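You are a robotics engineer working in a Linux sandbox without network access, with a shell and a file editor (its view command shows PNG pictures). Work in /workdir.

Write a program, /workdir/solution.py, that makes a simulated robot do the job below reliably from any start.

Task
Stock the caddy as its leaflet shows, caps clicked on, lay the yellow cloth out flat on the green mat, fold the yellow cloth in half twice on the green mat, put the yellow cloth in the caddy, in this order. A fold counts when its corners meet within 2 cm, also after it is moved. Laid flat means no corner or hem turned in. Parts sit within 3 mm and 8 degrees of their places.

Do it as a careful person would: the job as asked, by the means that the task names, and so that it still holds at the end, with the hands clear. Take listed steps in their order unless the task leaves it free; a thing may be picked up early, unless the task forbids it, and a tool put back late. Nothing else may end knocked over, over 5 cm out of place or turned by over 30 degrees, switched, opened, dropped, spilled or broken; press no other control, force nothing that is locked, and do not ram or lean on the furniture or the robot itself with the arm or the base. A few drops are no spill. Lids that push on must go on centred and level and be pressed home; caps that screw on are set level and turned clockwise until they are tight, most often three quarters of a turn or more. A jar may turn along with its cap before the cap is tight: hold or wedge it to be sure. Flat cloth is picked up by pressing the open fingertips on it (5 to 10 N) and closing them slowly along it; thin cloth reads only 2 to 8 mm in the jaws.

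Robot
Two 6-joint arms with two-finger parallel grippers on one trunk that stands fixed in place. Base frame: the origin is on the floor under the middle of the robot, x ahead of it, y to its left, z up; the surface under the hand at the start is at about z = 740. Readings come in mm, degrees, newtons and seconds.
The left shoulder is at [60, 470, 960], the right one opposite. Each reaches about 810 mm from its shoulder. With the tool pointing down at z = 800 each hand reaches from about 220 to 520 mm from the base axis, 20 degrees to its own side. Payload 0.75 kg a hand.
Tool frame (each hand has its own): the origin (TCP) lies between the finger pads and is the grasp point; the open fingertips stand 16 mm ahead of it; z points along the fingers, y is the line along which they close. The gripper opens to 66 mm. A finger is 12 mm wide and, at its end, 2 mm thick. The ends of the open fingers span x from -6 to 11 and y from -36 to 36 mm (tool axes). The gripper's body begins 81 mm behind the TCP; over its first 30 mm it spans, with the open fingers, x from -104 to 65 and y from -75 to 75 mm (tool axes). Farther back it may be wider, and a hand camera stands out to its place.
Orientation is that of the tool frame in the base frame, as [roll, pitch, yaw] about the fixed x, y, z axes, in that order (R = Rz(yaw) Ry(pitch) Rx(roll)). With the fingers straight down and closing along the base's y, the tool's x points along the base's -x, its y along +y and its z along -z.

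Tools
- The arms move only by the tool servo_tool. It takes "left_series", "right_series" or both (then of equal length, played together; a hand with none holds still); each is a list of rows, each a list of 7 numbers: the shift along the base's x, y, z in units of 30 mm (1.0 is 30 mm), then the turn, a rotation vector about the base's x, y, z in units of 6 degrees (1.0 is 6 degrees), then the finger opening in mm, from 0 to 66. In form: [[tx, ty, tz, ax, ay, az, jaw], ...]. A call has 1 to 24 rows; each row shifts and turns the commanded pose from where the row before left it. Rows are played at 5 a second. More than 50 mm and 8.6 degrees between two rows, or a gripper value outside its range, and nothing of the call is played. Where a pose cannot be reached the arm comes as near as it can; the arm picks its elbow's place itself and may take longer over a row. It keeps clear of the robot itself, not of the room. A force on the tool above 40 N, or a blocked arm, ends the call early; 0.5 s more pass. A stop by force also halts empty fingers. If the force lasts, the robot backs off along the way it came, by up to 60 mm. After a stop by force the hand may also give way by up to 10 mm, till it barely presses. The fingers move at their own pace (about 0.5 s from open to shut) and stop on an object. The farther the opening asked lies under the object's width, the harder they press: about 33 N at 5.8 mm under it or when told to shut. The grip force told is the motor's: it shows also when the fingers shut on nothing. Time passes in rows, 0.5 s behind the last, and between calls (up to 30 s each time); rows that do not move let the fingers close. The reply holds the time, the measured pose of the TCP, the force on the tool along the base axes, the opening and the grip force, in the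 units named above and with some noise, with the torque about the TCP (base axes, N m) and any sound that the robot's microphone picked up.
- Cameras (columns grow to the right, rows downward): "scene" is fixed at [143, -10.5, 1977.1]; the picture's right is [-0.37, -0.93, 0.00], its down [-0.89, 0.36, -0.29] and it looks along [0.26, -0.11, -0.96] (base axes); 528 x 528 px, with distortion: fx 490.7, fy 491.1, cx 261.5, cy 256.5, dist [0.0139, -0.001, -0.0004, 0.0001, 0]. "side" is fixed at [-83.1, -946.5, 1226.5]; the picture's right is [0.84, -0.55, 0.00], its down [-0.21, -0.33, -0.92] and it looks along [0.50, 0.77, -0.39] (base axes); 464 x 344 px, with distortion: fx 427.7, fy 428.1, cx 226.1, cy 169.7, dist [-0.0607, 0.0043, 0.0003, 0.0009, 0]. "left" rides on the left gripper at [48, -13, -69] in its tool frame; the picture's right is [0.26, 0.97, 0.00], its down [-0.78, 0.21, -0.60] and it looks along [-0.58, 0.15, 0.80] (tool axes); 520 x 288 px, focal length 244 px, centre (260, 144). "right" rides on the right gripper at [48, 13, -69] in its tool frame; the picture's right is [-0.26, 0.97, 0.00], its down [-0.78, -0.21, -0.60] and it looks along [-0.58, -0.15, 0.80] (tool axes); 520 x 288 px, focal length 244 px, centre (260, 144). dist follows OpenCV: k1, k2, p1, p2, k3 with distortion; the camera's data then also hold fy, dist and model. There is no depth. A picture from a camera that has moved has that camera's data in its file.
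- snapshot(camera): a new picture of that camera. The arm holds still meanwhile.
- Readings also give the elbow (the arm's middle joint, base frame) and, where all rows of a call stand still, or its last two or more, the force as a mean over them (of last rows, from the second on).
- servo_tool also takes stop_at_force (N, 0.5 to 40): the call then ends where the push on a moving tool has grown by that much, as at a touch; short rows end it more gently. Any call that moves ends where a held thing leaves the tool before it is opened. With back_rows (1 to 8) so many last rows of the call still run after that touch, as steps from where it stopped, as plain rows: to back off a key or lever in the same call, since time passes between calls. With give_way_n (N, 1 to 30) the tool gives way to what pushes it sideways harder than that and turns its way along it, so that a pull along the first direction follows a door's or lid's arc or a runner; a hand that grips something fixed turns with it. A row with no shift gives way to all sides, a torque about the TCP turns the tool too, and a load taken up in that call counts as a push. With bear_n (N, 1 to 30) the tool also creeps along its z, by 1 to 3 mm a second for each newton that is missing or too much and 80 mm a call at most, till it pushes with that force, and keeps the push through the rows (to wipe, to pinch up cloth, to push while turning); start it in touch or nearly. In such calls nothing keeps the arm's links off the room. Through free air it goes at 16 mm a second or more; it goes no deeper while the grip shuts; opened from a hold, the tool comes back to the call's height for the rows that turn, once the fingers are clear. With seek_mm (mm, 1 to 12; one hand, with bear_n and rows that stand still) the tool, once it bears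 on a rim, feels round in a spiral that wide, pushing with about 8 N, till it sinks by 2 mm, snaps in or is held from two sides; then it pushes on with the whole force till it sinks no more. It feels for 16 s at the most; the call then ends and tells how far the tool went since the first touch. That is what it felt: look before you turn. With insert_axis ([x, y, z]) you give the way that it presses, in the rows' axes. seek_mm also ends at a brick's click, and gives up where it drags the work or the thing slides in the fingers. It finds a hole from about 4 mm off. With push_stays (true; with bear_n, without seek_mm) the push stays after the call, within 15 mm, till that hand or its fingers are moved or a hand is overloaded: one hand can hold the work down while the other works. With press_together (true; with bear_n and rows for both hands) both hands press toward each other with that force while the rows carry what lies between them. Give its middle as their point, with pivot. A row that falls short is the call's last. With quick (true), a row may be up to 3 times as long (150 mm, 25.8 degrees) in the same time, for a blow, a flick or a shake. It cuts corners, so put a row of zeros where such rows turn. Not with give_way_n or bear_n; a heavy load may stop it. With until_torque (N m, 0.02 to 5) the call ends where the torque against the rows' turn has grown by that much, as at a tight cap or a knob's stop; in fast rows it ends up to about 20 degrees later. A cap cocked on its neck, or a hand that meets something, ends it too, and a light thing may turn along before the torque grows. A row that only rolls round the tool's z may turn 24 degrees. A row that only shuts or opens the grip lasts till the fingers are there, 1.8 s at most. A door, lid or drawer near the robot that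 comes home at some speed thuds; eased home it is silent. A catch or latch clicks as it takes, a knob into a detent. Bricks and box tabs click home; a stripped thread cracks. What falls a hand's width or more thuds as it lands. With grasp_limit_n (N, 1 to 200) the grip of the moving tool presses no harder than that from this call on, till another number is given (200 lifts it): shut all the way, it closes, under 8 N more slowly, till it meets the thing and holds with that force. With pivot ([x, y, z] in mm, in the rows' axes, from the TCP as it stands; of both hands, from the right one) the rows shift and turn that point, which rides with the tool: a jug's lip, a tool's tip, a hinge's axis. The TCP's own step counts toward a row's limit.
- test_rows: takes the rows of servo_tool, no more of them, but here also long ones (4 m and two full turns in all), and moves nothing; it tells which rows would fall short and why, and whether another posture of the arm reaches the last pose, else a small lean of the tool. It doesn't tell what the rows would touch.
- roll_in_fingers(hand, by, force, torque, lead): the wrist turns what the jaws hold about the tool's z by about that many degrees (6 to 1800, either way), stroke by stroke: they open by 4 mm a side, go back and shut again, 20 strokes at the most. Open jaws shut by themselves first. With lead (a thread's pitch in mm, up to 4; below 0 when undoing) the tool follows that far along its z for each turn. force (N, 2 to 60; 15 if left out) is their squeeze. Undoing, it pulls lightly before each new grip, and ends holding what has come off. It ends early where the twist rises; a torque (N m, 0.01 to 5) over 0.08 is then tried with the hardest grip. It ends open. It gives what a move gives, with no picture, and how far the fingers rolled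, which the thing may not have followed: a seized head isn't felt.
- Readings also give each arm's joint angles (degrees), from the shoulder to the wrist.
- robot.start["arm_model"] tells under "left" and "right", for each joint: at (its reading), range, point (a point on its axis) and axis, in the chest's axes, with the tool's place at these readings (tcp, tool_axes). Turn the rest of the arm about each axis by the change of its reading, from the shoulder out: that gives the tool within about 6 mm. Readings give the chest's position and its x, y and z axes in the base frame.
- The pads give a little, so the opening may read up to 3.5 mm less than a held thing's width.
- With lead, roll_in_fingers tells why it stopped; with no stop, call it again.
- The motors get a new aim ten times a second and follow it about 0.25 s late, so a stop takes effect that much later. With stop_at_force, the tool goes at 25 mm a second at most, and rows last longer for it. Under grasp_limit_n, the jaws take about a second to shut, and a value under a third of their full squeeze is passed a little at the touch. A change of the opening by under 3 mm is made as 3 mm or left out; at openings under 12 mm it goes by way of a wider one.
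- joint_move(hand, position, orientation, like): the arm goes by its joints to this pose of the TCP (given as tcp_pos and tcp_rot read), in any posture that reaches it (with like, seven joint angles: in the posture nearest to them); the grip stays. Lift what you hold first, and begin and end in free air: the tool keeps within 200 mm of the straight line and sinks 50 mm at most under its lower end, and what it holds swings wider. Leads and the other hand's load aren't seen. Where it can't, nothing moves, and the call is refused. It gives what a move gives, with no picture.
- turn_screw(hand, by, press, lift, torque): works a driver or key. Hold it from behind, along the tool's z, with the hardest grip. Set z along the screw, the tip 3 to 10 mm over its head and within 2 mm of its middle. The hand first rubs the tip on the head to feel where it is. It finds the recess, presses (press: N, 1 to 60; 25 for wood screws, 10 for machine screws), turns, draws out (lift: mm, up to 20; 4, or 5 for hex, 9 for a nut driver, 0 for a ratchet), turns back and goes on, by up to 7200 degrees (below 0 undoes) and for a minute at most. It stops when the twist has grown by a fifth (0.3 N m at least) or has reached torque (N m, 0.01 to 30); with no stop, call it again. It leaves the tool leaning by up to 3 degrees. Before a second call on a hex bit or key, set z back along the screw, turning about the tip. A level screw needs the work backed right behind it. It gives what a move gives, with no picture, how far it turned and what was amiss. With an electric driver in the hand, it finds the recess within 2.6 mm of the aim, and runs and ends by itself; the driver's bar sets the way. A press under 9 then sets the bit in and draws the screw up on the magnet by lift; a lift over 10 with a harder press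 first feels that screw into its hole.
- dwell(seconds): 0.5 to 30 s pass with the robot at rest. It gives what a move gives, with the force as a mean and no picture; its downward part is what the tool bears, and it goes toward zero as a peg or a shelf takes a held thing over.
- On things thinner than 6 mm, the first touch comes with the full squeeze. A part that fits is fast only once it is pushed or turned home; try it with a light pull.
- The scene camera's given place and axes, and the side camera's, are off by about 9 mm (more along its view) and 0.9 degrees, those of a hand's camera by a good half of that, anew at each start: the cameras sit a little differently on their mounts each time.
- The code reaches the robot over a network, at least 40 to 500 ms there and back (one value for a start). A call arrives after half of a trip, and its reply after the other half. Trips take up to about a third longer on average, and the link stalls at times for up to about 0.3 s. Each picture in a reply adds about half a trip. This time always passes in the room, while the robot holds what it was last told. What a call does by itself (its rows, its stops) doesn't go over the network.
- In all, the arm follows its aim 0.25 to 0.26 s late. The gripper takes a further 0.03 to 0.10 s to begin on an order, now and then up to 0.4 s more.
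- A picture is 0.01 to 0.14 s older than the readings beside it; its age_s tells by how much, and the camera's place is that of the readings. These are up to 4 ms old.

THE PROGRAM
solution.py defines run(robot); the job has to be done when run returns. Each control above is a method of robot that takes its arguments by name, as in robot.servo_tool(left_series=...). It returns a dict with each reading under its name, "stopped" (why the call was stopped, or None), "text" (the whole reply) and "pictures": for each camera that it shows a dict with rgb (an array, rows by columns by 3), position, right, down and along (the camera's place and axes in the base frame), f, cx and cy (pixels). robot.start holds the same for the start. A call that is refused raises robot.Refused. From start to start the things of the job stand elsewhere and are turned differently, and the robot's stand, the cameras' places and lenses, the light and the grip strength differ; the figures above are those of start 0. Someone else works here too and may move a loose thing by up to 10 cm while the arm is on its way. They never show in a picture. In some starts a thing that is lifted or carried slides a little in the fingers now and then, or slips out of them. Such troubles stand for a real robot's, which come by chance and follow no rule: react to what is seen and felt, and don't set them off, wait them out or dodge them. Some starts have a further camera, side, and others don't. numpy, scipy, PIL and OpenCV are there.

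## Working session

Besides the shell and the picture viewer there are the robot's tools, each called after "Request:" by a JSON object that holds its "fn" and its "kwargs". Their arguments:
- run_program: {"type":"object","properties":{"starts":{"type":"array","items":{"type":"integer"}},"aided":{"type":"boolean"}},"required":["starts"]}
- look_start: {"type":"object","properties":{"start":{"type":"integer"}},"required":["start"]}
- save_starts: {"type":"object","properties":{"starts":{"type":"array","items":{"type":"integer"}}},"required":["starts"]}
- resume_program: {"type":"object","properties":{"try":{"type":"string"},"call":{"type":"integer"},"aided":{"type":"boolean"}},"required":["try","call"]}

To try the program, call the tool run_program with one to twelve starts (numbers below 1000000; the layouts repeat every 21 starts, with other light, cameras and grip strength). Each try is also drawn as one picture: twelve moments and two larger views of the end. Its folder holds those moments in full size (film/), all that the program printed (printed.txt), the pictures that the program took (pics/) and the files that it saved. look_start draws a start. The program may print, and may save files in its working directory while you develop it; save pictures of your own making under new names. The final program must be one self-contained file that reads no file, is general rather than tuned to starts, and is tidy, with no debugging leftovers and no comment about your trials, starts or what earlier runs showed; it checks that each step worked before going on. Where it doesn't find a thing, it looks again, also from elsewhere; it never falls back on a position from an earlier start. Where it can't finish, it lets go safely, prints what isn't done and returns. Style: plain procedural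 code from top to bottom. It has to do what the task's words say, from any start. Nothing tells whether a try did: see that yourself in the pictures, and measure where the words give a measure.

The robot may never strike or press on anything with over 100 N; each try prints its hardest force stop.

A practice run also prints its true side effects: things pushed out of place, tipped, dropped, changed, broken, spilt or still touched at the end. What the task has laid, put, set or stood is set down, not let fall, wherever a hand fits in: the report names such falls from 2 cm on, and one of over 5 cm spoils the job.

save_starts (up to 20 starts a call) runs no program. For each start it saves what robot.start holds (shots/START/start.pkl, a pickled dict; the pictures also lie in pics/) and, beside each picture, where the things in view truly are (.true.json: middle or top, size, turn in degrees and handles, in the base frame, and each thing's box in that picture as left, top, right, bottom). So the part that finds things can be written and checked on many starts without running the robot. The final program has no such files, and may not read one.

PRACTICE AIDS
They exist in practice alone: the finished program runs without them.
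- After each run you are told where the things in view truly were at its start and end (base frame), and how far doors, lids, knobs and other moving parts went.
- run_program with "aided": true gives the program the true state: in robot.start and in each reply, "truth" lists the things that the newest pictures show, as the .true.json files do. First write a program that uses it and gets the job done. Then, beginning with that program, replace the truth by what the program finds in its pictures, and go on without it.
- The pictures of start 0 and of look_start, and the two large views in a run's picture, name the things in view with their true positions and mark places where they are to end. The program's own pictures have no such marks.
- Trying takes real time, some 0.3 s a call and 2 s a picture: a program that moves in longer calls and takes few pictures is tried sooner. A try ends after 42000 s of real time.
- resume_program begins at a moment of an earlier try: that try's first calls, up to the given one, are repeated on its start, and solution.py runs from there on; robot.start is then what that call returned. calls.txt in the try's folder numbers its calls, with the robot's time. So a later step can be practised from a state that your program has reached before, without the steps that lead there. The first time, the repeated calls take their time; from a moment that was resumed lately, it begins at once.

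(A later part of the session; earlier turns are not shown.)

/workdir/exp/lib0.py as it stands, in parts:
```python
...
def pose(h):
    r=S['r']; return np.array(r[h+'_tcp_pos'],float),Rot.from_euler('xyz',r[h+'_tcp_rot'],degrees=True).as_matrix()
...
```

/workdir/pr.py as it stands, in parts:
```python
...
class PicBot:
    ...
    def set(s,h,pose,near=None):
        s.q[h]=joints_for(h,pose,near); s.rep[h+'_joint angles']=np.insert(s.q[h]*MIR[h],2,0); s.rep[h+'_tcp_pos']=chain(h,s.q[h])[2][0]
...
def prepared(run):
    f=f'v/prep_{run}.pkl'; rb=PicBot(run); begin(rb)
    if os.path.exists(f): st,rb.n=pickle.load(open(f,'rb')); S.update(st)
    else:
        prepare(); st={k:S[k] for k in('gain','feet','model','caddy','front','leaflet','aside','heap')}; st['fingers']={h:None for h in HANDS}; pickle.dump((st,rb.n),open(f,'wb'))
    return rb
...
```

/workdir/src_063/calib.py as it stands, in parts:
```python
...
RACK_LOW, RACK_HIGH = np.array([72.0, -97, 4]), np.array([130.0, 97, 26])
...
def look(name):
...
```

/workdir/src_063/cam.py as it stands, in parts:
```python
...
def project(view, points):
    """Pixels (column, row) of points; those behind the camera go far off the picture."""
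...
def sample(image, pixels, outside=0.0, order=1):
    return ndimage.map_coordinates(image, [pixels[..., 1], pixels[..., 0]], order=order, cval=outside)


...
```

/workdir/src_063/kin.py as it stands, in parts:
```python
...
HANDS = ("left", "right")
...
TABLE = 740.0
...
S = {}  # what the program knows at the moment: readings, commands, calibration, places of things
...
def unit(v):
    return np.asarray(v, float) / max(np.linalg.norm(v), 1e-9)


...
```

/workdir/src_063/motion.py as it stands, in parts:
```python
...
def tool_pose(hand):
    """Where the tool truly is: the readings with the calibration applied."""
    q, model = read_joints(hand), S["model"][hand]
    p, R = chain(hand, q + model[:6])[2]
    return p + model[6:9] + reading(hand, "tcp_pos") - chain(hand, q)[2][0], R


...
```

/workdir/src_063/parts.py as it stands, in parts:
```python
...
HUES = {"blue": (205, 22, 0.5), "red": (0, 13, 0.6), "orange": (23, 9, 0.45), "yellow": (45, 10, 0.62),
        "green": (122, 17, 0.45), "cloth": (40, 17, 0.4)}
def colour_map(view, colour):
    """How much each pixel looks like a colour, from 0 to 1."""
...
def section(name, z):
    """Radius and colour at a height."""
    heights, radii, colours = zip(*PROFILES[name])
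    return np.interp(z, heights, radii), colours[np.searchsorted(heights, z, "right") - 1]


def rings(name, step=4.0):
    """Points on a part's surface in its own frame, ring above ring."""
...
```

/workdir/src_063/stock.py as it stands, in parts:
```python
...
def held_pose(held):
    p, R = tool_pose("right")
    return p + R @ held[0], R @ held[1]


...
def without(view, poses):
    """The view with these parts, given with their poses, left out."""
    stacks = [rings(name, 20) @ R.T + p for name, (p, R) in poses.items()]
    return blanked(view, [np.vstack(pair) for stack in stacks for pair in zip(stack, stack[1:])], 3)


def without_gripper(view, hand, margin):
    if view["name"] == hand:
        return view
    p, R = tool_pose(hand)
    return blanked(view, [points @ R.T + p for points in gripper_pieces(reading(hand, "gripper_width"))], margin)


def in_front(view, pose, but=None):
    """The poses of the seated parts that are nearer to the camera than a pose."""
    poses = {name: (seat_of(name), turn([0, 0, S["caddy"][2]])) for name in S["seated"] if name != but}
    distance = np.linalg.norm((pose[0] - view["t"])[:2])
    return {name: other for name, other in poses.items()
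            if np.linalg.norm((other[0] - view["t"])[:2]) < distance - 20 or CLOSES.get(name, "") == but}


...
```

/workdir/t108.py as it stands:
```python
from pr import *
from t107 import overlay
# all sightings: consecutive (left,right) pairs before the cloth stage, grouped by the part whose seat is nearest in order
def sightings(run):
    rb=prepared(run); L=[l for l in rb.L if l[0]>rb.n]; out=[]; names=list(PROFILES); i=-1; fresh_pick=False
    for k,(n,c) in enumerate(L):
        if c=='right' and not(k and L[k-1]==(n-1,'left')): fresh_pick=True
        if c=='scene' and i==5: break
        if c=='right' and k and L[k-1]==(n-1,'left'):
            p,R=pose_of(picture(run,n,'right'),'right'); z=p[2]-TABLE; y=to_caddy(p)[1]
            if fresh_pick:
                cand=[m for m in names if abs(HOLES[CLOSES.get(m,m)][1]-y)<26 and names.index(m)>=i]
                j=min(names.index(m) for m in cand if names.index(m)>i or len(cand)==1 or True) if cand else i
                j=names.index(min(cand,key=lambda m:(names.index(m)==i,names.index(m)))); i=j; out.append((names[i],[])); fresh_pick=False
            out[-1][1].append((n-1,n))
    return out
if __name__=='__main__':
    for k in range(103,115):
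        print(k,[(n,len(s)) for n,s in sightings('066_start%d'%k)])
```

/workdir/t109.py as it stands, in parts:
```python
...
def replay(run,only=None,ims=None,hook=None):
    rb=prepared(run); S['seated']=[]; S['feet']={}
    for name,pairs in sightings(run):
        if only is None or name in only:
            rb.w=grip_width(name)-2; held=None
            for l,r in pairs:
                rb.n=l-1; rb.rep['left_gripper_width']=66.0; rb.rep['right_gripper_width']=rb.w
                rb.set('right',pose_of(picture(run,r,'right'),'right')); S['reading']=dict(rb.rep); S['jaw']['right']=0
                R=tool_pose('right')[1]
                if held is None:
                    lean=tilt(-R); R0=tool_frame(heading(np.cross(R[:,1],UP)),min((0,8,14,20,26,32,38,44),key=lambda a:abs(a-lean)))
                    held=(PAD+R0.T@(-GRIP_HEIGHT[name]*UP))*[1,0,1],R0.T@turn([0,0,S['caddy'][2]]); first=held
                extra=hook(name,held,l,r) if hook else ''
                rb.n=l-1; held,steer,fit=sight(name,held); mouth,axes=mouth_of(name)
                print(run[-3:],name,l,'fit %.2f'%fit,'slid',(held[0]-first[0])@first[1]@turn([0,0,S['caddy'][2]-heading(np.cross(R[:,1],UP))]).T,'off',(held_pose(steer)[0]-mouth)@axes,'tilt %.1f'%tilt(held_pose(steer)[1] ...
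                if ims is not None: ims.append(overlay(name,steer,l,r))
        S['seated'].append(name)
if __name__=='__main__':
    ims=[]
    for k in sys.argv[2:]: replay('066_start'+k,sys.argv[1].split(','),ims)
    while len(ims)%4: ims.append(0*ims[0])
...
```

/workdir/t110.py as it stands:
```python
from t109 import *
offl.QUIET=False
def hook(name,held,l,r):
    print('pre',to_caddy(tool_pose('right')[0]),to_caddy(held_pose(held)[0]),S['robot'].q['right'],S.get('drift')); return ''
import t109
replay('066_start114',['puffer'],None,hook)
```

```bash
cd /workdir && cat src/motion.py src/cam.py; sed -n 1,140p src/calib.py
```

```text
# ---------------------------------------------------------------- moving the arms

PLAY = np.array([0.05, 0.55, 0.45, 0.15, 0.15, 0.0])  # how far each joint trails its command through friction
STIFFNESS = np.array([5.0, 5, 4, 2.5, 2, 2.5])  # N m for each degree that a joint is held back


class Stuck(Exception):
    """The step at hand cannot be carried on."""


def call(tool, **arguments):
    try:
        reply = getattr(S["robot"], tool)(**arguments)
    except S["robot"].Refused as refusal:
        raise Stuck(f"{tool} was refused: {refusal}")
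    if "time" in reply:
        S["reading"] = reply
    return reply


def reading(hand, name):
    return S["reading"][f"{hand}_{name}"]


def read_joints(hand):
    mirror = 1 if hand == "right" else -1
    return np.delete(reading(hand, "joint angles"), 2) * np.array([mirror, 1, 1, mirror, 1, mirror])


def tool_pose(hand):
    """Where the tool truly is: the readings with the calibration applied."""
    q, model = read_joints(hand), S["model"][hand]
    p, R = chain(hand, q + model[:6])[2]
    return p + model[6:9] + reading(hand, "tcp_pos") - chain(hand, q)[2][0], R


def true_joints(hand):
    return joints_at(hand, tool_pose(hand), read_joints(hand))


def joints_at(hand, pose, near=None):
    return joints_for(hand, (pose[0] - S["model"][hand][6:9], pose[1]), near)


def wrist_span(hand, pose):
    return np.linalg.norm(pose[0] - HAND_LENGTH * pose[1][:, 2] - SHOULDER[hand] - S["model"][hand][6:9])


def reachable(hand, pose):
    return within_limits(hand, joints_at(hand, pose))


def command_for(hand, q):
    """The pose to ask for so that the joints stand at q, against their friction and the push that is wanted."""
    axes, points, (tcp, _) = chain(hand, q)
    give = np.cross(axes, tcp - points) @ S["push"][hand] / 1000 / STIFFNESS
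    return chain(hand, q - S["model"][hand][:6] + PLAY * S["play"][hand] + give)[2]


def rows_for(hand, joints, push=None):
    """Rows that lead a hand from where it is through these joint angles, building up a push (N) on the way."""
    q, rows = true_joints(hand), []
    last = command_for(hand, q)
    pushes = np.linspace(S["push"][hand], np.zeros(3) if push is None else push, len(joints) + 1)[1:]
    for goal, S["push"][hand] in zip(joints, pushes):
        S["play"][hand] = np.clip(S["play"][hand] + (goal - q) / 0.15, -1, 1)
        q, pose = goal, command_for(hand, goal)
        rows.append(np.r_[(pose[0] - last[0]) / 30, turn_vector(pose[1] @ last[1].T) / 6, S["jaw"][hand]])
        last = pose
    return np.array(rows)


def send(rows, **options):
    """Plays rows for one hand or both. True if all of them ran."""
    count = len(next(iter(rows.values())))
    split = {hand: [] for hand in rows}
    for i in range(count):
        parts = max(int(max(np.linalg.norm(r[i, :3]) * 30 / 49, np.linalg.norm(r[i, 3:6]) * 6 / 8.4)) + 1
                    for r in rows.values())
        for hand, r in rows.items():
            split[hand] += [[float(v) for v in (*(r[i, :6] / parts), r[i, 6])]] * parts
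    for first in range(0, len(next(iter(split.values()))), 24):
        series = {hand + "_series": r[first:first + 24] for hand, r in split.items()}
        reply = call("servo_tool", **series, **options)
        S["sounds"] += " ".join(str(value) for key, value in reply.items() if "sound" in key or "heard" in key)
        if reply["stopped"] or any("out of reach" in key for key in reply):
            dbg("STOP", reply["stopped"], [(k, v) for k, v in reply.items() if "out of reach" in k])
            for hand in rows:
                S["play"][hand], S["push"][hand] = np.zeros(6), np.zeros(3)
            return False
    return True


def steps_between(a, b, step):
    turned = np.linalg.norm(turn_vector(b[1] @ a[1].T))
    return int(max(np.linalg.norm(b[0] - a[0]) / step, turned / min(7.0, step / 3))) + 1


def follow(paths, step=38.0, jaws=None, rest=0, push=None, **options):
    """Moves hands in straight lines through their lists of poses, in time with each other, then rests for some rows."""
    S["jaw"].update(jaws or {})
    last = {hand: tool_pose(hand) for hand in paths}
    joints = {hand: [true_joints(hand)] for hand in paths}
    for goals in zip(*paths.values()):
        goals = dict(zip(paths, goals))
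        count = max(steps_between(last[hand], goals[hand], step) for hand in paths)
        for hand in paths:
            for k in range(1, count + 1):
                joints[hand].append(joints_at(hand, blend(last[hand], goals[hand], k / count), joints[hand][-1]))
        last = goals
    return send({hand: rows_for(hand, q[1:] + q[-1:] * rest, push) for hand, q in joints.items()}, **options)


def go(hand, *poses, jaw=None, **options):
    return follow({hand: poses}, jaws=None if jaw is None else {hand: jaw}, **options)


def sweep(goals):
    """Moves hands by their joints, straight from where these stand to where they must. True if all rows ran."""
    ends = {hand: (true_joints(hand), joints_at(hand, pose)) for hand, pose in goals.items()}
    count = 1
    for hand, (a, b) in ends.items():
        way = [chain(hand, a + (b - a) * s)[2] for s in np.linspace(0, 1, 7)]
        count = max(count, int(6 * max(max(np.linalg.norm(v[0] - u[0]) / 44,
                                           np.linalg.norm(turn_vector(v[1] @ u[1].T)) / 7.8)
                                       for u, v in zip(way, way[1:]))) + 1)
    shares = np.arange(1, count + 1)[:, None] / count
    return send({hand: rows_for(hand, a + (b - a) * shares) for hand, (a, b) in ends.items()})


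def swing(goals, jaw=None):
    """Moves hands through free air by their joints, which also unwinds the wrists. True if they have got there."""
    def astray(hand):
        return np.abs(true_joints(hand) - joints_at(hand, goals[hand])).max()

    if jaw is not None:
        S["jaw"].update({hand: jaw for hand in goals})
    if goals and not sweep(goals):
        for hand in [*goals, *goals]:
            if astray(hand) > 4:
                sweep({hand: goals[hand]})
    for hand in goals:
        if astray(hand) > 25:
            q = joints_at(hand, goals[hand]) - S["model"][hand][:6]
            p, R = chain(hand, q)[2]
            mirror = 1 if hand == "right" else -1
            like = np.insert(q * np.array([mirror, 1, 1, mirror, 1, mirror]), 2, 0.0)
            try:
                call("joint_move", hand=hand, position=p.tolist(), like=like.tolist(),
                     orientation=Rotation.from_matrix(R).as_euler("xyz", degrees=True).tolist())
            except Stuck:
                return False
    return all(astray(hand) < 8 for hand in goals)


def press(hands, force):
    """Has hands that touch something bear straight down on it with this force, without sliding."""
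    return send({hand: rows_for(hand, [true_joints(hand)] * 3, -force * UP) for hand in hands})


def still(hands, jaws, **options):
    """Rows that only work the fingers, one for each opening in `jaws`."""
    for hand in hands:
        S["jaw"][hand] = jaws[-1]
    return send({hand: np.c_[np.zeros((len(jaws), 6)), jaws] for hand in hands}, **options)


def shifted(pose, by):
    return pose[0] + by, pose[1]


def pose_with(point, place, R):
    """The pose that brings a point given in the tool's frame to a place."""
    return place - R @ point, R

# ---------------------------------------------------------------- cameras and outlines

def project(view, points):
    """Pixels (column, row) of points; those behind the camera go far off the picture."""
    c = (points - view["t"]) @ view["R"]
    depth = c[..., 2:]
    xy = np.where(depth > 5, c[..., :2] / np.maximum(depth, 5), 50.0)
    r2 = np.minimum((xy**2).sum(-1, keepdims=True), 1.5)
    return xy * (1 + view["k"][0] * r2 + view["k"][1] * r2**2) * view["f"] + view["centre"]


def sample(image, pixels, outside=0.0, order=1):
    return ndimage.map_coordinates(image, [pixels[..., 1], pixels[..., 0]], order=order, cval=outside)


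def raw_view(name, picture):
    """A picture with its camera as the robot reports it."""
    u, _, v = np.linalg.svd(np.array([picture["right"], picture["down"], picture["along"]], float).T)
    return {"name": name, "rgb": picture["rgb"], "R": u @ v, "t": np.array(picture["position"], float),
            "f": np.array([picture["f"], picture.get("fy", picture["f"])], float),
            "centre": np.array([picture["cx"], picture["cy"]]) - 0.5, "k": list(picture.get("dist", [0, 0]))[:2],
            "free": np.ones(picture["rgb"].shape[:2], np.float32)}


def nudged(view, x):
    """The view with its camera turned (x[:3]) and shifted (x[3:6]) in its own axes."""
    return dict(view, R=view["R"] @ turn(x[:3]), t=view["t"] + view["R"] @ x[3:6])


def line_samples(a, b, outward, step):
    """Rows of (point, tangent, outward direction) along a straight edge."""
    count = max(2, int(np.linalg.norm(b - a) / step))
    points = a + ((np.arange(count) + 0.5) / count)[:, None] * (b - a)
    return np.c_[points, np.tile(np.r_[unit(b - a), outward], (count, 1))]


def box_outline(low, high, eye, step):
    """Samples of those edges of an upright box that form its outline seen from `eye`."""
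    ends, out = np.array([low, high], float), []
    for along in range(3):
        i, j = (along + 1) % 3, (along + 2) % 3
        for si in (0, 1):
            for sj in (0, 1):
                if ((eye[i] > ends[si, i]) == si) == ((eye[j] > ends[sj, j]) == sj):
                    continue
                a, outward = ends[0].copy(), np.zeros(3)
                a[i], a[j] = ends[si, i], ends[sj, j]
                outward[i], outward[j] = 2 * si - 1, 2 * sj - 1
                b = a.copy()
                b[along] = ends[1, along]
                out.append(line_samples(a, b, outward, step))
    return np.vstack(out)


def find_edges(view, image, samples, radius, least):
    """Searches across each sample for the place where `image` rises outwards.

    Returns the pixels found, the outline's normals and which samples found an edge."""
    points = samples[:, :3]
    start = project(view, points)
    along = project(view, points + 0.5 * samples[:, 3:6]) - start
    along /= np.maximum(np.linalg.norm(along, axis=1, keepdims=True), 1e-9)
    normal = along[:, ::-1] * [1, -1]
    normal *= np.sign(((project(view, points + 0.5 * samples[:, 6:9]) - start) * normal).sum(1))[:, None]
    steps = np.arange(-radius - 1, radius + 1.01, 0.5)
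    line = start[:, None] + steps[:, None] * normal[:, None]
    profile = sum(sample(image, line + k * along[:, None], np.nan) for k in (-1, 0, 1)) / 3
    free = sample(view["free"], line, order=0)
    rise = np.nan_to_num(profile[:, 2:] - profile[:, :-2]) * free[:, 1:-1]
    steps = steps[1:-1]
    row = np.arange(len(points))
    best = np.clip((rise * np.exp(-0.7 * (steps / radius)**2)).argmax(1), 1, len(steps) - 2)
    before, peak, after = rise[row, best - 1], rise[row, best], rise[row, best + 1]
    offset = steps[best] + 0.5 * np.clip(0.5 * (before - after) / np.minimum(before - 2 * peak + after, -1e-6), -1, 1)
    found = (peak > least) & (free[:, len(steps) // 2 + 1] > 0) & (peak >= before) & (peak >= after)
    return start + offset[:, None] * normal, normal, found


def edge_errors(view, points, pixels, normals):
    return ((project(view, points) - pixels) * normals).sum(1)

# ---------------------------------------------------------------- colours

def hue_sat_val(view):
    """Hue in degrees, saturation and brightness, with the camera's colour cast taken out once it is known."""
    if "hsv" not in view:
        rgb = view["rgb"].astype(np.float32) * S["gain"].get(view["name"], np.ones(3)).astype(np.float32) / 255
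        view["hsv"] = cv2.split(cv2.cvtColor(cv2.GaussianBlur(rgb, (0, 0), 0.7), cv2.COLOR_RGB2HSV))
    return view["hsv"]


def ramp(value, low, high):
    return np.clip((value - low) / (high - low), 0, 1)


def hue_near(hue, middle, width, soft=4.0):
    return ramp(width - np.abs(wrap(hue - middle)), -soft, soft)


def mat_colour(view):
    hue, sat, val = hue_sat_val(view)
    return hue_near(hue, 152, 35) * ramp(sat, 0.15, 0.25) * ramp(val, 0.1, 0.16)


def mat_brightness(view):
    on_mat = mat_colour(view) > 0.9
    return float(np.median(hue_sat_val(view)[2][on_mat])) if on_mat.sum() > 200 else 0.4


# ---------------------------------------------------------------- the caddy, and calibration on it

# In the caddy's own frame: origin under its middle, x towards the rack.
CADDY_LOW, CADDY_HIGH = np.array([-133.0, -100, 0]), np.array([133.0, 100, 28])
RACK_LOW, RACK_HIGH = np.array([72.0, -97, 4]), np.array([130.0, 97, 26])
TRAY_MIDDLE, TRAY_HALF = np.array([-29.0, 0, 4]), np.array([101.0, 97])
MODEL_SPREAD = np.array([1.2, 0.8, 0.8, 2.5, 2.5, 2.5, 14, 5, 3, 0.4, 0.4, 0.4, 4, 4, 7])


def from_caddy(points, caddy=None):
    x, y, yaw = S["caddy"] if caddy is None else caddy
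    return points @ turn([0, 0, yaw]).T + [x, y, TABLE]


def to_caddy(points, caddy=None):
    x, y, yaw = S["caddy"] if caddy is None else caddy
    return (points - [x, y, TABLE]) @ turn([0, 0, yaw])


def camera_in_tool(hand):
    side = 1 if hand == "right" else -1
    u, _, v = np.linalg.svd([[-0.2557 * side, -0.7759, -0.5768], [0.9668, -0.205 * side, -0.1526 * side],
                             [0, -0.5967, 0.8025]])
    return {"R": u @ v, "t": np.array([48, 12.7 * side, -69.5])}


def finger_outline(opening):
    """Samples of the fingertips' edges that the hand's own camera sees, in the tool's frame."""
    out = []
    for side in (-1, 1):
        y = opening / 2
        far, near = np.array([0.1, side * (y + 0.35), 16]), np.array([10.0, side * (y + 0.55), 16.4])
        inner, outer = np.array([-0.347, side * 0.09, -1]), np.array([0.216, side * 0.4, -1])
        back = near + [0, side * 0.5, 0]
        out += [line_samples(far + inner, far + 25 * inner, [-1, -side, 0], 2),
                line_samples(0.9 * far + 0.1 * near, 0.15 * far + 0.85 * near, [0, -side, 3], 1),
                line_samples(back + outer, back + 19 * outer, [1, side, 1], 2)]
    return np.vstack(out)


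def clear_of_fingers(view, opening):
    camera = nudged(dict(view, **camera_in_tool(view["name"])), S["model"][view["name"]][9:])
    hidden = np.zeros(view["rgb"].shape[:2], np.uint8)
    for side in (-1, 1):
        finger = np.array([[0, 0, 16], [10, 1, 16.5], [-24, 6, -54], [22, 22, -26], [28, 24, -40], [27, 24, -52],
                           [27, 4, -52], [-20, 25, -54]])
        pixels = project(camera, (finger + [0, opening / 2, 0]) * [1, side, 1])
        cv2.fillConvexPoly(hidden, cv2.convexHull(np.clip(pixels, -3000, 3000).astype(np.int32)), 1)
    margin = 9 if view["name"] in S["fingers"] else 31
    return (1 - cv2.dilate(hidden, np.ones((margin, margin), np.uint8))).astype(np.float32)


def calibrated(raw, model):
    """A hand camera's view put right by a model: six joint offsets, a shift, and the camera's seat."""
    axes, points, _ = raw["chain"]
    view = nudged(raw, model[9:])
    for axis, point, offset in list(zip(axes, points, model))[::-1]:
        R = turn(axis * offset)
        view["R"], view["t"] = R @ view["R"], point + R @ (view["t"] - point)
    view["t"] = view["t"] + model[6:9]
    return view


def look(name):
    raw = raw_view(name, call("snapshot", camera=name)["pictures"][name])
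    if name not in HANDS:
        return nudged(raw, S["model"][name])
    raw["chain"] = chain(name, read_joints(name))
    raw["free"] = clear_of_fingers(raw, reading(name, "gripper_width"))
    return dict(calibrated(raw, S["model"][name]), raw=raw)


def fit_mount(hand, views):
    """Finds how the camera sits on the hand from the outline of the open fingers."""
    background = np.max([view["rgb"].max(2) for view in views], 0)
    image = cv2.GaussianBlur(np.minimum(background, 130).astype(np.float32), (0, 0), 0.7)
    camera = dict(views[0], **camera_in_tool(hand), free=np.ones(image.shape, np.float32))
    samples, x = finger_outline(OPEN), np.zeros(6)
    for radius in (40, 25, 12, 6, 3):
        pixels, normals, found = find_edges(nudged(camera, x), image, samples, radius, 6)
        edges = samples[found, :3], pixels[found], normals[found]
        x = least_squares(lambda x: np.r_[softened(edge_errors(nudged(camera, x), *edges), radius / 6),
                                          0.5 * x / MODEL_SPREAD[9:]], x).x
    S["model"][hand][9:] = x
    S["fingers"][hand] = camera, edges


def softened(errors, scale):
    """Errors whose squares grow ever more slowly beyond `scale`, so that strays count little."""
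    return np.sign(errors) * scale * np.sqrt(np.log1p((errors / scale)**2))


def grid(xs, ys, z):
    return np.array([[x, y, z] for x in xs for y in ys], float)


def caddy_patches(view):
    """Pairs of points on and round the caddy and a map of the colour that belongs there."""
    _, sat, val = hue_sat_val(view)
    level = mat_brightness(view)
    white = ramp(sat, 0.28, 0.18) * ramp(val, 0.9 * level, 1.2 * level)
    dark = ramp(val, 0.75 * level, 0.55 * level) * ramp(sat, 0.6, 0.45)
    around = np.vstack([grid(np.linspace(-130, 110, 8), (-116, 116), 10), grid([-152], np.linspace(-90, 90, 6), 10)])
    patches = [(grid(np.linspace(-120, 52, 6), np.linspace(-88, 88, 6), 8), white),
               (grid((80, 101, 122), np.linspace(-88, 88, 8), 27), dark), (around, mat_colour(view))]
    return [(points, np.where(view["free"] > 0, cv2.blur(colour, (3, 3)), 0.4)) for points, colour in patches]


def search_caddy(view, near, within):
    """The caddy's place (x, y, yaw) that best explains a view, and its score from 0 to 1."""
    patches = caddy_patches(view)
    best, score = np.array(near), 0.0
```

```bash
cd /workdir && timeout 200 python3 t110.py 2>&1 | tail -20; cat offl.py
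```

```text
pre [ 91.  -74.2  94.5] [ 90.1 -75.   35.7] [41.8 11.3 81.1 -0.  88.4 41.5] None
sight [-0.1 -0.  -0.   0.3  1.2  0.  -0.  -0.   0.  -0.9  0.7 -0.3 -1.8  0.7  0.3 -2.1 -1.   0.1  0.1 -0.1] 0.3 [212, 65] [41, 23] puffer EST [ -6.5 130.4  47.3] 2 TRUE None
114 puffer 180 fit 0.30 slid [2.7 2.4 0.3] off [ 28.3 129.5  25.3] tilt 2.1 lean 20 
pre [ 93.2 -74.6 100.6] [ 91.  -70.1  42.2] [26.8 42.3 67.5  0.7 49.6 -3.5] [-0.  -0.  -0.   0.3  1.2  0.  -0.  -0.   0.  -0.9  0.7 -0.3]
sight [-0.1 -0.  -0.   0.2  1.5  0.2 -0.1 -0.  -0.  -0.5  0.2  0.9 -1.9 -0.1 -0.3  0.3 -3.7  0.1 -0.4  0.4] 0.28 [181, 50] [17, 25] puffer EST [  1.9 138.   13.4] 5 TRUE None
114 puffer 192 fit 0.28 slid [7.6 1.9 1.4] off [ 41.1 136.5  -8.3] tilt 5.2 lean 20 
pre [ 93.1 -75.3  96.1] [ 99.2 -64.9  39.5] [26.7 47.7 64.4  2.8 48.1 -4.8] [-0.  -0.  -0.   0.2  1.5  0.2 -0.  -0.  -0.  -0.5  0.2  0.9]
sight [-0.  -0.  -0.  -0.   1.6  0.6 -0.  -0.   0.  -0.4  0.3  0.3  0.4 -0.1  0.5 -0.2  0.3 -0.  -0.1 -0.1] 0.25 [301, 69] [17, 21] puffer EST [-8.3 82.2 41.3] 2 TRUE None
114 puffer 197 fit 0.25 slid [7.1 1.9 0.8] off [11.4 81.2 19.3] tilt 1.9 lean 25 
pre [100.3 -68.6  60.8] [106.3 -58.1   3.7] [ 21.4  42.5  67.2   5.   57.2 -25.9] [-0.  -0.  -0.  -0.   1.6  0.6 -0.  -0.   0.  -0.4  0.3  0.3]
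sight [-0.1 -0.  -0.1  0.1  1.3  0.5 -0.1 -0.  -0.  -0.2  0.4 -0.1 -1.   0.  -0.2 -0.6 -1.9  0.1 -0.2 -0. ] 0.23 [277, 59] [9, 10] puffer EST [ 1.9 91.3  6.5] 2 TRUE None
114 puffer 210 fit 0.23 slid [9.7 2.5 1.5] off [ 23.4  88.3 -15.5] tilt 2.2 lean 26 
# offline helpers: load the source modules without a robot
from dev import *
import os
def dbg(*a):
    if not QUIET: print(*a)
QUIET=True
for m in ('kin','cam','motion','calib','survey','parts','stock','cloth','fold','main'):
    if os.path.exists(f'/workdir/src/{m}.py'): exec(open(f'/workdir/src/{m}.py').read())
class FakeRobot:
    Refused=RuntimeError
    def __init__(s,start): s.start=start
    def snapshot(s,camera): return {'pictures':{camera:s.pic}}
def view_of(p):
    S['reading']=p['read'];S['robot'].pic=p
    v=look(p['cam']);v['n']=p['n'];v['truth']=p.get('truth');return v
def fresh(run):
    L=load(run);begin(FakeRobot(L[0][3]));return L
def dots(im,px,c=(255,0,255),r=1):
    for u in np.reshape(px,(-1,2)):
        if abs(u).max()<2000: cv2.circle(im,(int(u[0]*16),int(u[1]*16)),int(r*16),c,-1,cv2.LINE_AA,4)
    return im
def views_of(run,cams=None,a=0,b=1e9):
    L=fresh(run);st=[]
    with open(run+'/state.pkl','rb') as f:
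        while True:
            try: st.append(pickle.load(f))
            except EOFError: break
    rb=S['robot'];S.update(st[-1][1][0]);S['robot']=rb;S.setdefault('aside',{})
    return [view_of(p) for p in pics(run,cams) if a<=p['n']<=b and p['read'] is not None],st[-1][1][1]

def on_plane(view, pixels, z):
    d = rays(view, pixels)
    return view["t"] + d * (z - view["t"][2]) / np.minimum(d[..., 2:], -1e-3)

def rays(view, pixels):
    seen = (np.asarray(pixels, float) - view["centre"]) / view["f"]
    xy = seen
    for _ in range(4):
        r2 = (xy**2).sum(-1, keepdims=True)
        xy = seen / (1 + view["k"][0] * r2 + view["k"][1] * r2**2)
    d = np.concatenate([xy, np.ones_like(xy[..., :1])], -1) @ view["R"].T
    return d / np.linalg.norm(d, axis=-1, keepdims=True)
```

```bash
cd /workdir && python3 - <<'E'
s=open('t109.py').read()
s=s.replace("    rb=prepared(run); S['seated']=[]; S['feet']={}\n    for name,pairs in sightings(run):","    todo=sightings(run); rb=prepared(run); S['seated']=[]; S['feet']={}\n    for name,pairs in todo:")
open('t109.py','w').write(s)
E
timeout 500 python3 t109.py puffer 103 104 105 106 107 108 109 110 111 112 113 114 2>&1 | tail -70
```

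```text
103 puffer 193 fit 0.74 slid [-0.8 -0.9 -2.1] off [-12.   -4.8  12.1] tilt 0.9 lean 14 
103 puffer 205 fit 0.76 slid [-4.2 -0.6 -2.1] off [-10.9  -8.5  19.3] tilt 4.0 lean 14 
103 puffer 217 fit 0.42 slid [-3.3 -0.2 -4.7] off [ -0.1   0.2 -24.8] tilt 1.0 lean 16 
104 puffer 199 fit 0.78 slid [ 0.9 -0.7 -0.8] off [-10.7  -5.2  10.3] tilt 1.8 lean 14 
104 puffer 211 fit 0.69 slid [-0.5 -1.1 -1.2] off [-8.6 -5.  20.3] tilt 1.4 lean 13 
104 puffer 223 fit 0.75 slid [-4.2 -0.5 -0.7] off [-12.6  -9.2  19.7] tilt 3.8 lean 15 
104 puffer 235 fit 0.75 slid [-6.7 -0.4 -0.4] off [-11.1  -7.5  19.4] tilt 2.1 lean 19 
104 puffer 247 fit 0.77 slid [-6.2 -1.  -0.3] off [-7.6 -5.6 20.6] tilt 1.3 lean 22 
104 puffer 259 fit 0.70 slid [-7.2 -1.1 -0.5] off [-9.8 -4.3 17.9] tilt 0.7 lean 22 
104 puffer 270 fit 0.77 slid [-8.8 -0.8  0.5] off [-7.7 -6.4 19.9] tilt 0.5 lean 24 
104 puffer 282 fit 0.42 slid [-9.2 -1.2 -0.9] off [  1.   -1.2 -23.6] tilt 0.4 lean 25 
105 puffer 228 fit 0.75 slid [-0.9 -1.3 -1.1] off [-13.2  -5.5  12.8] tilt 1.2 lean 14 
105 puffer 242 fit 0.33 slid [ 0.4 -0.6 -3.1] off [ -0.1   0.1 -23.7] tilt 0.8 lean 14 
106 puffer 210 fit 0.62 slid [-1.9 -0.5 -5.4] off [-8.4 -2.6  6.6] tilt 0.6 lean 21 
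106 puffer 217 fit 0.72 slid [-0.2 -1.5 -9.5] off [-8.  -9.1 15.5] tilt 1.8 lean 18 
106 puffer 230 fit 0.71 slid [-4.6 -1.4 -9.3] off [-10.8 -11.2  16.8] tilt 4.3 lean 19 
106 puffer 243 fit 0.45 slid [ 4.5 -3.6 -8. ] off [ 12.5   3.5 -22.6] tilt 8.9 lean 22 
106 puffer 251 fit 0.27 slid [ 8.4 -3.  -6.9] off [ 4.5 -4.6 16.6] tilt 10.8 lean 23 
106 puffer 255 fit 0.41 slid [10.3 -3.6 -1.8] off [ 0.4 -1.6 19. ] tilt 12.4 lean 22 
106 puffer 259 fit 0.43 slid [15.6 -2.6  1.5] off [ 5.8  1.5 23.2] tilt 15.7 lean 21 
106 puffer 263 fit 0.47 slid [15.7 -2.2  1.8] off [ 3.5  0.9 23.6] tilt 16.8 lean 22 
106 puffer 268 fit 0.42 slid [15.6 -2.3  1.9] off [ 3.8 -2.1 25.1] tilt 15.0 lean 20 
106 puffer 272 fit 0.50 slid [15.2 -2.2  2.3] off [ 0.7 -1.2 21.5] tilt 14.0 lean 20 
106 puffer 276 fit 0.50 slid [15.5 -2.   2.1] off [-0.8 -3.4 20.4] tilt 9.9 lean 16 
106 puffer 287 fit 0.56 slid [20.3 -1.6  3.6] off [ 13.4   3.3 -19.6] tilt 14.2 lean 16 
106 puffer 294 fit 0.47 slid [15.8 -1.6  1.1] off [-1.5 -8.9 20. ] tilt 9.2 lean 15 
106 puffer 306 fit 0.61 slid [11.1 -4.1 -1.5] off [  5.5   0.5 -16.7] tilt 4.0 lean 12 
107 puffer 176 fit 0.75 slid [-1.3  0.1  0.7] off [-12.4  -4.3  12.4] tilt 2.3 lean 20 
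107 puffer 181 fit 0.71 slid [-1.4  0.   0.8] off [-7.8 -7.4 13.2] tilt 1.7 lean 17 
107 puffer 193 fit 0.69 slid [-4.4  0.4  0.5] off [-12.2  -6.8  20.3] tilt 3.9 lean 17 
107 puffer 206 fit 0.38 slid [-4.9  0.6  0.3] off [ -0.   -0.6 -23.7] tilt 1.4 lean 20 
108 puffer 177 fit 0.72 slid [ 1.8 -2.  -2.3] off [-12.4  -3.9  12. ] tilt 2.5 lean 21 
108 puffer 192 fit 0.45 slid [ 5.1 -2.  -5.7] off [  4.6   2.6 -26.8] tilt 3.3 lean 19 
109 puffer 174 fit 0.75 slid [-0.2 -0.  -2. ] off [-8.  -5.4 10.5] tilt 1.5 lean 20 
109 puffer 186 fit 0.73 slid [-3.8  0.3 -2.1] off [-11.   -7.   19.2] tilt 4.2 lean 18 
109 puffer 198 fit 0.38 slid [-3.7  0.2 -2.4] off [  0.4  -0.9 -23.9] tilt 1.4 lean 21 
110 puffer 211 fit 0.76 slid [ 0.3 -1.3 -3.4] off [-7.1 -0.2 13.3] tilt 2.4 lean 20 
110 puffer 223 fit 0.57 slid [ 0.2 -1.2 -3.5] off [ -0.    1.7 -23.6] tilt 1.7 lean 19 
111 puffer 176 fit 0.71 slid [ 1.  -0.8  0.1] off [-12.7  -3.9  11.3] tilt 1.4 lean 20 
111 puffer 187 fit 0.45 slid [ 0.5 -0.5  0.2] off [ -0.6   2.6 -20.7] tilt 2.0 lean 21 
112 puffer 179 fit 0.76 slid [-1.3 -1.6 -1.1] off [-11.5  -4.7  11.3] tilt 1.1 lean 20 
112 puffer 192 fit 0.41 slid [-0.9 -1.8 -3. ] off [  0.7  -0.4 -24.1] tilt 1.0 lean 21 
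113 puffer 181 fit 0.74 slid [-2.  -2.6 -2.2] off [-10.6  -5.2  10. ] tilt 2.2 lean 20 
113 puffer 192 fit 0.36 slid [-1.4 -3.1 -3.7] off [  1.5  -1.  -23.5] tilt 0.7 lean 20 
114 puffer 180 fit 0.71 slid [1.5 0.5 0.5] off [-12.3  -3.2  11.6] tilt 0.6 lean 20 
114 puffer 192 fit 0.68 slid [-3.  -1.4  0.8] off [-14.3  -6.2  17.9] tilt 4.3 lean 20 
114 puffer 197 fit 0.74 slid [-3.4 -1.9  0.1] off [-9.7 -5.5 12.7] tilt 0.2 lean 25 
114 puffer 210 fit 0.33 slid [-3.7 -1.9 -1.1] off [ -0.5  -0.4 -23.7] tilt 0.4 lean 26 
```

```bash
cd /workdir && cat > t111.py <<'E'
from t109 import *
def colour_cover(view, name, pose, shifts):
    own = rings(name, 3)
    points = own @ pose[1].T + pose[0]
    areas = np.cross(np.gradient(points, axis=1), np.gradient(points, axis=0))
    shown = np.maximum(areas @ unit(view["t"] - pose[0]), 0)
    total = np.zeros(len(shifts)); area=0
    colours = np.array([section(name, z)[1] for z in own[:, 0, 2]])
    for colour in set(colours) & set(HUES):
        places = points[colours == colour] + shifts[:, None, None]
        pixels = project(view, places)
        weight = shown[colours == colour] * sample(view["free"], pixels, order=0) * (places[..., 2] > TABLE + RACK_HIGH[2])
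        total += (weight * (2 * sample(colour_map(view, colour), pixels) - 1)).sum((1, 2)); area+=shown[colours==colour].sum()
    return total,area
def hook(name,held,l,r):
    views=[look(h) for h in HANDS]; pose=held_pose(held); R=tool_pose('right')[1]
    dr=S.get('drift',np.zeros(12)); views=[dict(v,t=v['t']+d) for v,d in zip(views,(dr[3:6],dr[9:12]))]
    fore=np.cross(R[:,1],pose[1][:,2]); opts=np.array([(a,b) for a in range(-12,28,3) for b in range(-9,10,3)])
    shifts=opts@np.array([pose[1][:,2],fore]); out=''
    sc=[colour_cover(without(without_gripper(v,'right',0),in_front(v,pose)),name,pose,shifts) for v in views]
    near=np.abs(opts[:,0])<=3
    for t,a in (sc[0],sc[1],(sc[0][0]+sc[1][0],sc[0][1]+sc[1][1])):
        a=max(a,1); out+=' | %s %.2f (near %.2f)'%(opts[t.argmax()],t.max()/a,t[near].max()/a)
    return out
if __name__=='__main__':
    for k in sys.argv[2:]: replay('066_start'+k,sys.argv[1].split(','),None,hook)
E
timeout 550 python3 t111.py puffer 103 104 105 106 107 108 109 110 111 112 113 114 2>&1 | sed 's/slid.*off//' | tail -70
```

```text
103 puffer 193 fit 0.74  [-12.   -4.8  12.1] tilt 0.9 lean 14  | [3 0] 0.34 (near 0.34) | [-12   9] 0.86 (near 0.52) | [-6  3] 0.40 (near 0.37)
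103 puffer 205 fit 0.76  [-10.9  -8.5  19.3] tilt 4.0 lean 14  | [6 0] 0.36 (near 0.32) | [-9  9] 0.89 (near 0.78) | [-3  3] 0.41 (near 0.41)
103 puffer 217 fit 0.42  [ -0.1   0.2 -24.8] tilt 1.0 lean 16  | [0 3] 0.20 (near 0.20) | [-6  9] 0.68 (near 0.60) | [-6  9] 0.38 (near 0.36)
104 puffer 199 fit 0.78  [-10.7  -5.2  10.3] tilt 1.8 lean 14  | [0 0] 0.34 (near 0.34) | [-12   9] 0.81 (near 0.57) | [-6  3] 0.39 (near 0.39)
104 puffer 211 fit 0.69  [-8.6 -5.  20.3] tilt 1.4 lean 13  | [6 0] 0.33 (near 0.30) | [-12   9] 0.89 (near 0.70) | [-3  3] 0.39 (near 0.39)
104 puffer 223 fit 0.75  [-12.6  -9.2  19.7] tilt 3.8 lean 15  | [6 0] 0.33 (near 0.29) | [-12   9] 0.92 (near 0.80) | [-3  3] 0.40 (near 0.40)
104 puffer 235 fit 0.75  [-11.1  -7.5  19.4] tilt 2.1 lean 19  | [6 0] 0.34 (near 0.31) | [-12   9] 0.89 (near 0.81) | [-3  3] 0.39 (near 0.39)
104 puffer 247 fit 0.77  [-7.6 -5.6 20.6] tilt 1.3 lean 22  | [6 0] 0.32 (near 0.29) | [-6  9] 0.84 (near 0.82) | [0 3] 0.38 (near 0.38)
104 puffer 259 fit 0.70  [-9.8 -4.3 17.9] tilt 0.7 lean 22  | [6 0] 0.34 (near 0.32) | [-6  9] 0.89 (near 0.85) | [0 3] 0.41 (near 0.41)
104 puffer 270 fit 0.77  [-7.7 -6.4 19.9] tilt 0.5 lean 24  | [6 0] 0.34 (near 0.31) | [-6  9] 0.88 (near 0.86) | [0 3] 0.40 (near 0.40)
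104 puffer 282 fit 0.42  [  1.   -1.2 -23.6] tilt 0.4 lean 25  | [-12   6] 0.20 (near 0.20) | [-6  9] 0.67 (near 0.64) | [-6  9] 0.39 (near 0.37)
105 puffer 228 fit 0.75  [-13.2  -5.5  12.8] tilt 1.2 lean 14  | [3 0] 0.36 (near 0.36) | [-12   6] 0.72 (near 0.45) | [-9  3] 0.40 (near 0.36)
105 puffer 242 fit 0.33  [ -0.1   0.1 -23.7] tilt 0.8 lean 14  | [3 3] 0.20 (near 0.20) | [-12   9] 0.68 (near 0.47) | [-12   9] 0.38 (near 0.31)
106 puffer 210 fit 0.62  [-8.4 -2.6  6.6] tilt 0.6 lean 21  | [-6 -3] 0.46 (near 0.43) | [-12   6] 0.65 (near 0.40) | [-12   0] 0.44 (near 0.39)
106 puffer 217 fit 0.72  [-8.  -9.1 15.5] tilt 1.8 lean 18  | [0 0] 0.43 (near 0.43) | [-12   9] 0.86 (near 0.51) | [-9  3] 0.42 (near 0.41)
106 puffer 230 fit 0.71  [-10.8 -11.2  16.8] tilt 4.3 lean 19  | [ 6 -3] 0.45 (near 0.44) | [-9  9] 0.89 (near 0.70) | [-3  0] 0.46 (near 0.46)
106 puffer 243 fit 0.45  [ 12.5   3.5 -22.6] tilt 8.9 lean 22  | [27  0] 0.21 (near 0.16) | [6 9] 0.57 (near 0.55) | [6 9] 0.33 (near 0.32)
106 puffer 251 fit 0.27  [ 4.5 -4.6 16.6] tilt 10.8 lean 23  | [21  3] 0.37 (near 0.10) | [9 9] 0.61 (near 0.54) | [15  6] 0.39 (near 0.27)
106 puffer 255 fit 0.41  [ 0.4 -1.6 19. ] tilt 12.4 lean 22  | [21  3] 0.38 (near 0.10) | [6 9] 0.70 (near 0.68) | [12  6] 0.40 (near 0.31)
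106 puffer 259 fit 0.43  [ 5.8  1.5 23.2] tilt 15.7 lean 21  | [15  3] 0.37 (near 0.18) | [0 9] 0.71 (near 0.71) | [9 3] 0.39 (near 0.36)
106 puffer 263 fit 0.47  [ 3.5  0.9 23.6] tilt 16.8 lean 22  | [15  0] 0.34 (near 0.19) | [-6  9] 0.79 (near 0.79) | [9 0] 0.37 (near 0.36)
106 puffer 268 fit 0.42  [ 3.8 -2.1 25.1] tilt 15.0 lean 20  | [15  0] 0.33 (near 0.19) | [-6  9] 0.80 (near 0.80) | [6 3] 0.37 (near 0.37)
106 puffer 272 fit 0.50  [ 0.7 -1.2 21.5] tilt 14.0 lean 20  | [12  0] 0.34 (near 0.20) | [-6  9] 0.81 (near 0.81) | [9 0] 0.38 (near 0.37)
106 puffer 276 fit 0.50  [-0.8 -3.4 20.4] tilt 9.9 lean 16  | [12  0] 0.33 (near 0.21) | [-6  9] 0.83 (near 0.82) | [6 0] 0.39 (near 0.38)
106 puffer 287 fit 0.56  [ 13.4   3.3 -19.6] tilt 14.2 lean 16  | [12  0] 0.26 (near 0.24) | [-3  9] 0.67 (near 0.67) | [-9  9] 0.41 (near 0.41)
106 puffer 294 fit 0.47  [-1.5 -8.9 20. ] tilt 9.2 lean 15  | [15 -3] 0.26 (near 0.13) | [-9  9] 0.90 (near 0.87) | [6 0] 0.35 (near 0.34)
106 puffer 306 fit 0.61  [  5.5   0.5 -16.7] tilt 4.0 lean 12  | [21 -3] 0.16 (near 0.13) | [0 9] 0.70 (near 0.70) | [-6  9] 0.34 (near 0.34)
107 puffer 176 fit 0.75  [-12.4  -4.3  12.4] tilt 2.3 lean 20  | [ 6 -3] 0.35 (near 0.31) | [-9  9] 0.86 (near 0.71) | [-3  0] 0.38 (near 0.38)
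107 puffer 181 fit 0.71  [-7.8 -7.4 13.2] tilt 1.7 lean 17  | [6 0] 0.33 (near 0.30) | [-9  9] 0.87 (near 0.78) | [0 0] 0.40 (near 0.40)
107 puffer 193 fit 0.69  [-12.2  -6.8  20.3] tilt 3.9 lean 17  | [ 6 -3] 0.31 (near 0.29) | [-9  9] 0.89 (near 0.82) | [0 0] 0.40 (near 0.40)
107 puffer 206 fit 0.38  [ -0.   -0.6 -23.7] tilt 1.4 lean 20  | [3 0] 0.13 (near 0.13) | [-6  9] 0.66 (near 0.63) | [-6  9] 0.32 (near 0.31)
108 puffer 177 fit 0.72  [-12.4  -3.9  12. ] tilt 2.5 lean 21  | [ 3 -3] 0.24 (near 0.24) | [-12   9] 0.76 (near 0.54) | [-6  3] 0.31 (near 0.29)
108 puffer 192 fit 0.45  [  4.6   2.6 -26.8] tilt 3.3 lean 19  | [-12   6] 0.16 (near 0.16) | [-12   9] 0.68 (near 0.57) | [-12   9] 0.37 (near 0.33)
109 puffer 174 fit 0.75  [-8.  -5.4 10.5] tilt 1.5 lean 20  | [ 3 -3] 0.30 (near 0.30) | [-12   9] 0.85 (near 0.63) | [-3  0] 0.36 (near 0.36)
109 puffer 186 fit 0.73  [-11.   -7.   19.2] tilt 4.2 lean 18  | [ 6 -3] 0.30 (near 0.27) | [-9  9] 0.90 (near 0.81) | [0 0] 0.38 (near 0.38)
109 puffer 198 fit 0.38  [  0.4  -0.9 -23.9] tilt 1.4 lean 21  | [6 0] 0.17 (near 0.17) | [-6  9] 0.67 (near 0.62) | [-6  9] 0.36 (near 0.35)
110 puffer 211 fit 0.76  [-7.1 -0.2 13.3] tilt 2.4 lean 20  | [3 0] 0.35 (near 0.35) | [-12   9] 0.82 (near 0.52) | [-9  3] 0.42 (near 0.37)
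110 puffer 223 fit 0.57  [ -0.    1.7 -23.6] tilt 1.7 lean 19  | [3 3] 0.23 (near 0.23) | [-6  9] 0.69 (near 0.62) | [-6  9] 0.40 (near 0.38)
111 puffer 176 fit 0.71  [-12.7  -3.9  11.3] tilt 1.4 lean 20  | [3 0] 0.37 (near 0.37) | [-12   9] 0.72 (near 0.51) | [-6  3] 0.40 (near 0.38)
111 puffer 187 fit 0.45  [ -0.6   2.6 -20.7] tilt 2.0 lean 21  | [-6  3] 0.24 (near 0.23) | [-12   9] 0.65 (near 0.50) | [-9  6] 0.39 (near 0.34)
112 puffer 179 fit 0.76  [-11.5  -4.7  11.3] tilt 1.1 lean 20  | [ 0 -3] 0.37 (near 0.37) | [-12   9] 0.80 (near 0.55) | [-3  0] 0.40 (near 0.40)
112 puffer 192 fit 0.41  [  0.7  -0.4 -24.1] tilt 1.0 lean 21  | [0 0] 0.23 (near 0.23) | [-12   9] 0.65 (near 0.45) | [-12   6] 0.38 (near 0.32)
113 puffer 181 fit 0.74  [-10.6  -5.2  10. ] tilt 2.2 lean 20  | [-3 -3] 0.34 (near 0.34) | [-12   9] 0.77 (near 0.49) | [-6  0] 0.42 (near 0.38)
113 puffer 192 fit 0.36  [  1.5  -1.  -23.5] tilt 0.7 lean 20  | [-12   6] 0.22 (near 0.21) | [-9  9] 0.65 (near 0.47) | [-12   9] 0.39 (near 0.32)
114 puffer 180 fit 0.71  [-12.3  -3.2  11.6] tilt 0.6 lean 20  | [3 0] 0.35 (near 0.35) | [-9  9] 0.80 (near 0.61) | [-3  3] 0.37 (near 0.37)
114 puffer 192 fit 0.68  [-14.3  -6.2  17.9] tilt 4.3 lean 20  | [ 6 -3] 0.37 (near 0.35) | [-9  9] 0.88 (near 0.75) | [-3  0] 0.41 (near 0.41)
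114 puffer 197 fit 0.74  [-9.7 -5.5 12.7] tilt 0.2 lean 25  | [3 0] 0.36 (near 0.36) | [-9  9] 0.84 (near 0.74) | [0 0] 0.41 (near 0.41)
114 puffer 210 fit 0.33  [ -0.5  -0.4 -23.7] tilt 0.4 lean 26  | [0 0] 0.21 (near 0.21) | [-6  9] 0.66 (near 0.59) | [-6  9] 0.37 (near 0.35)
```

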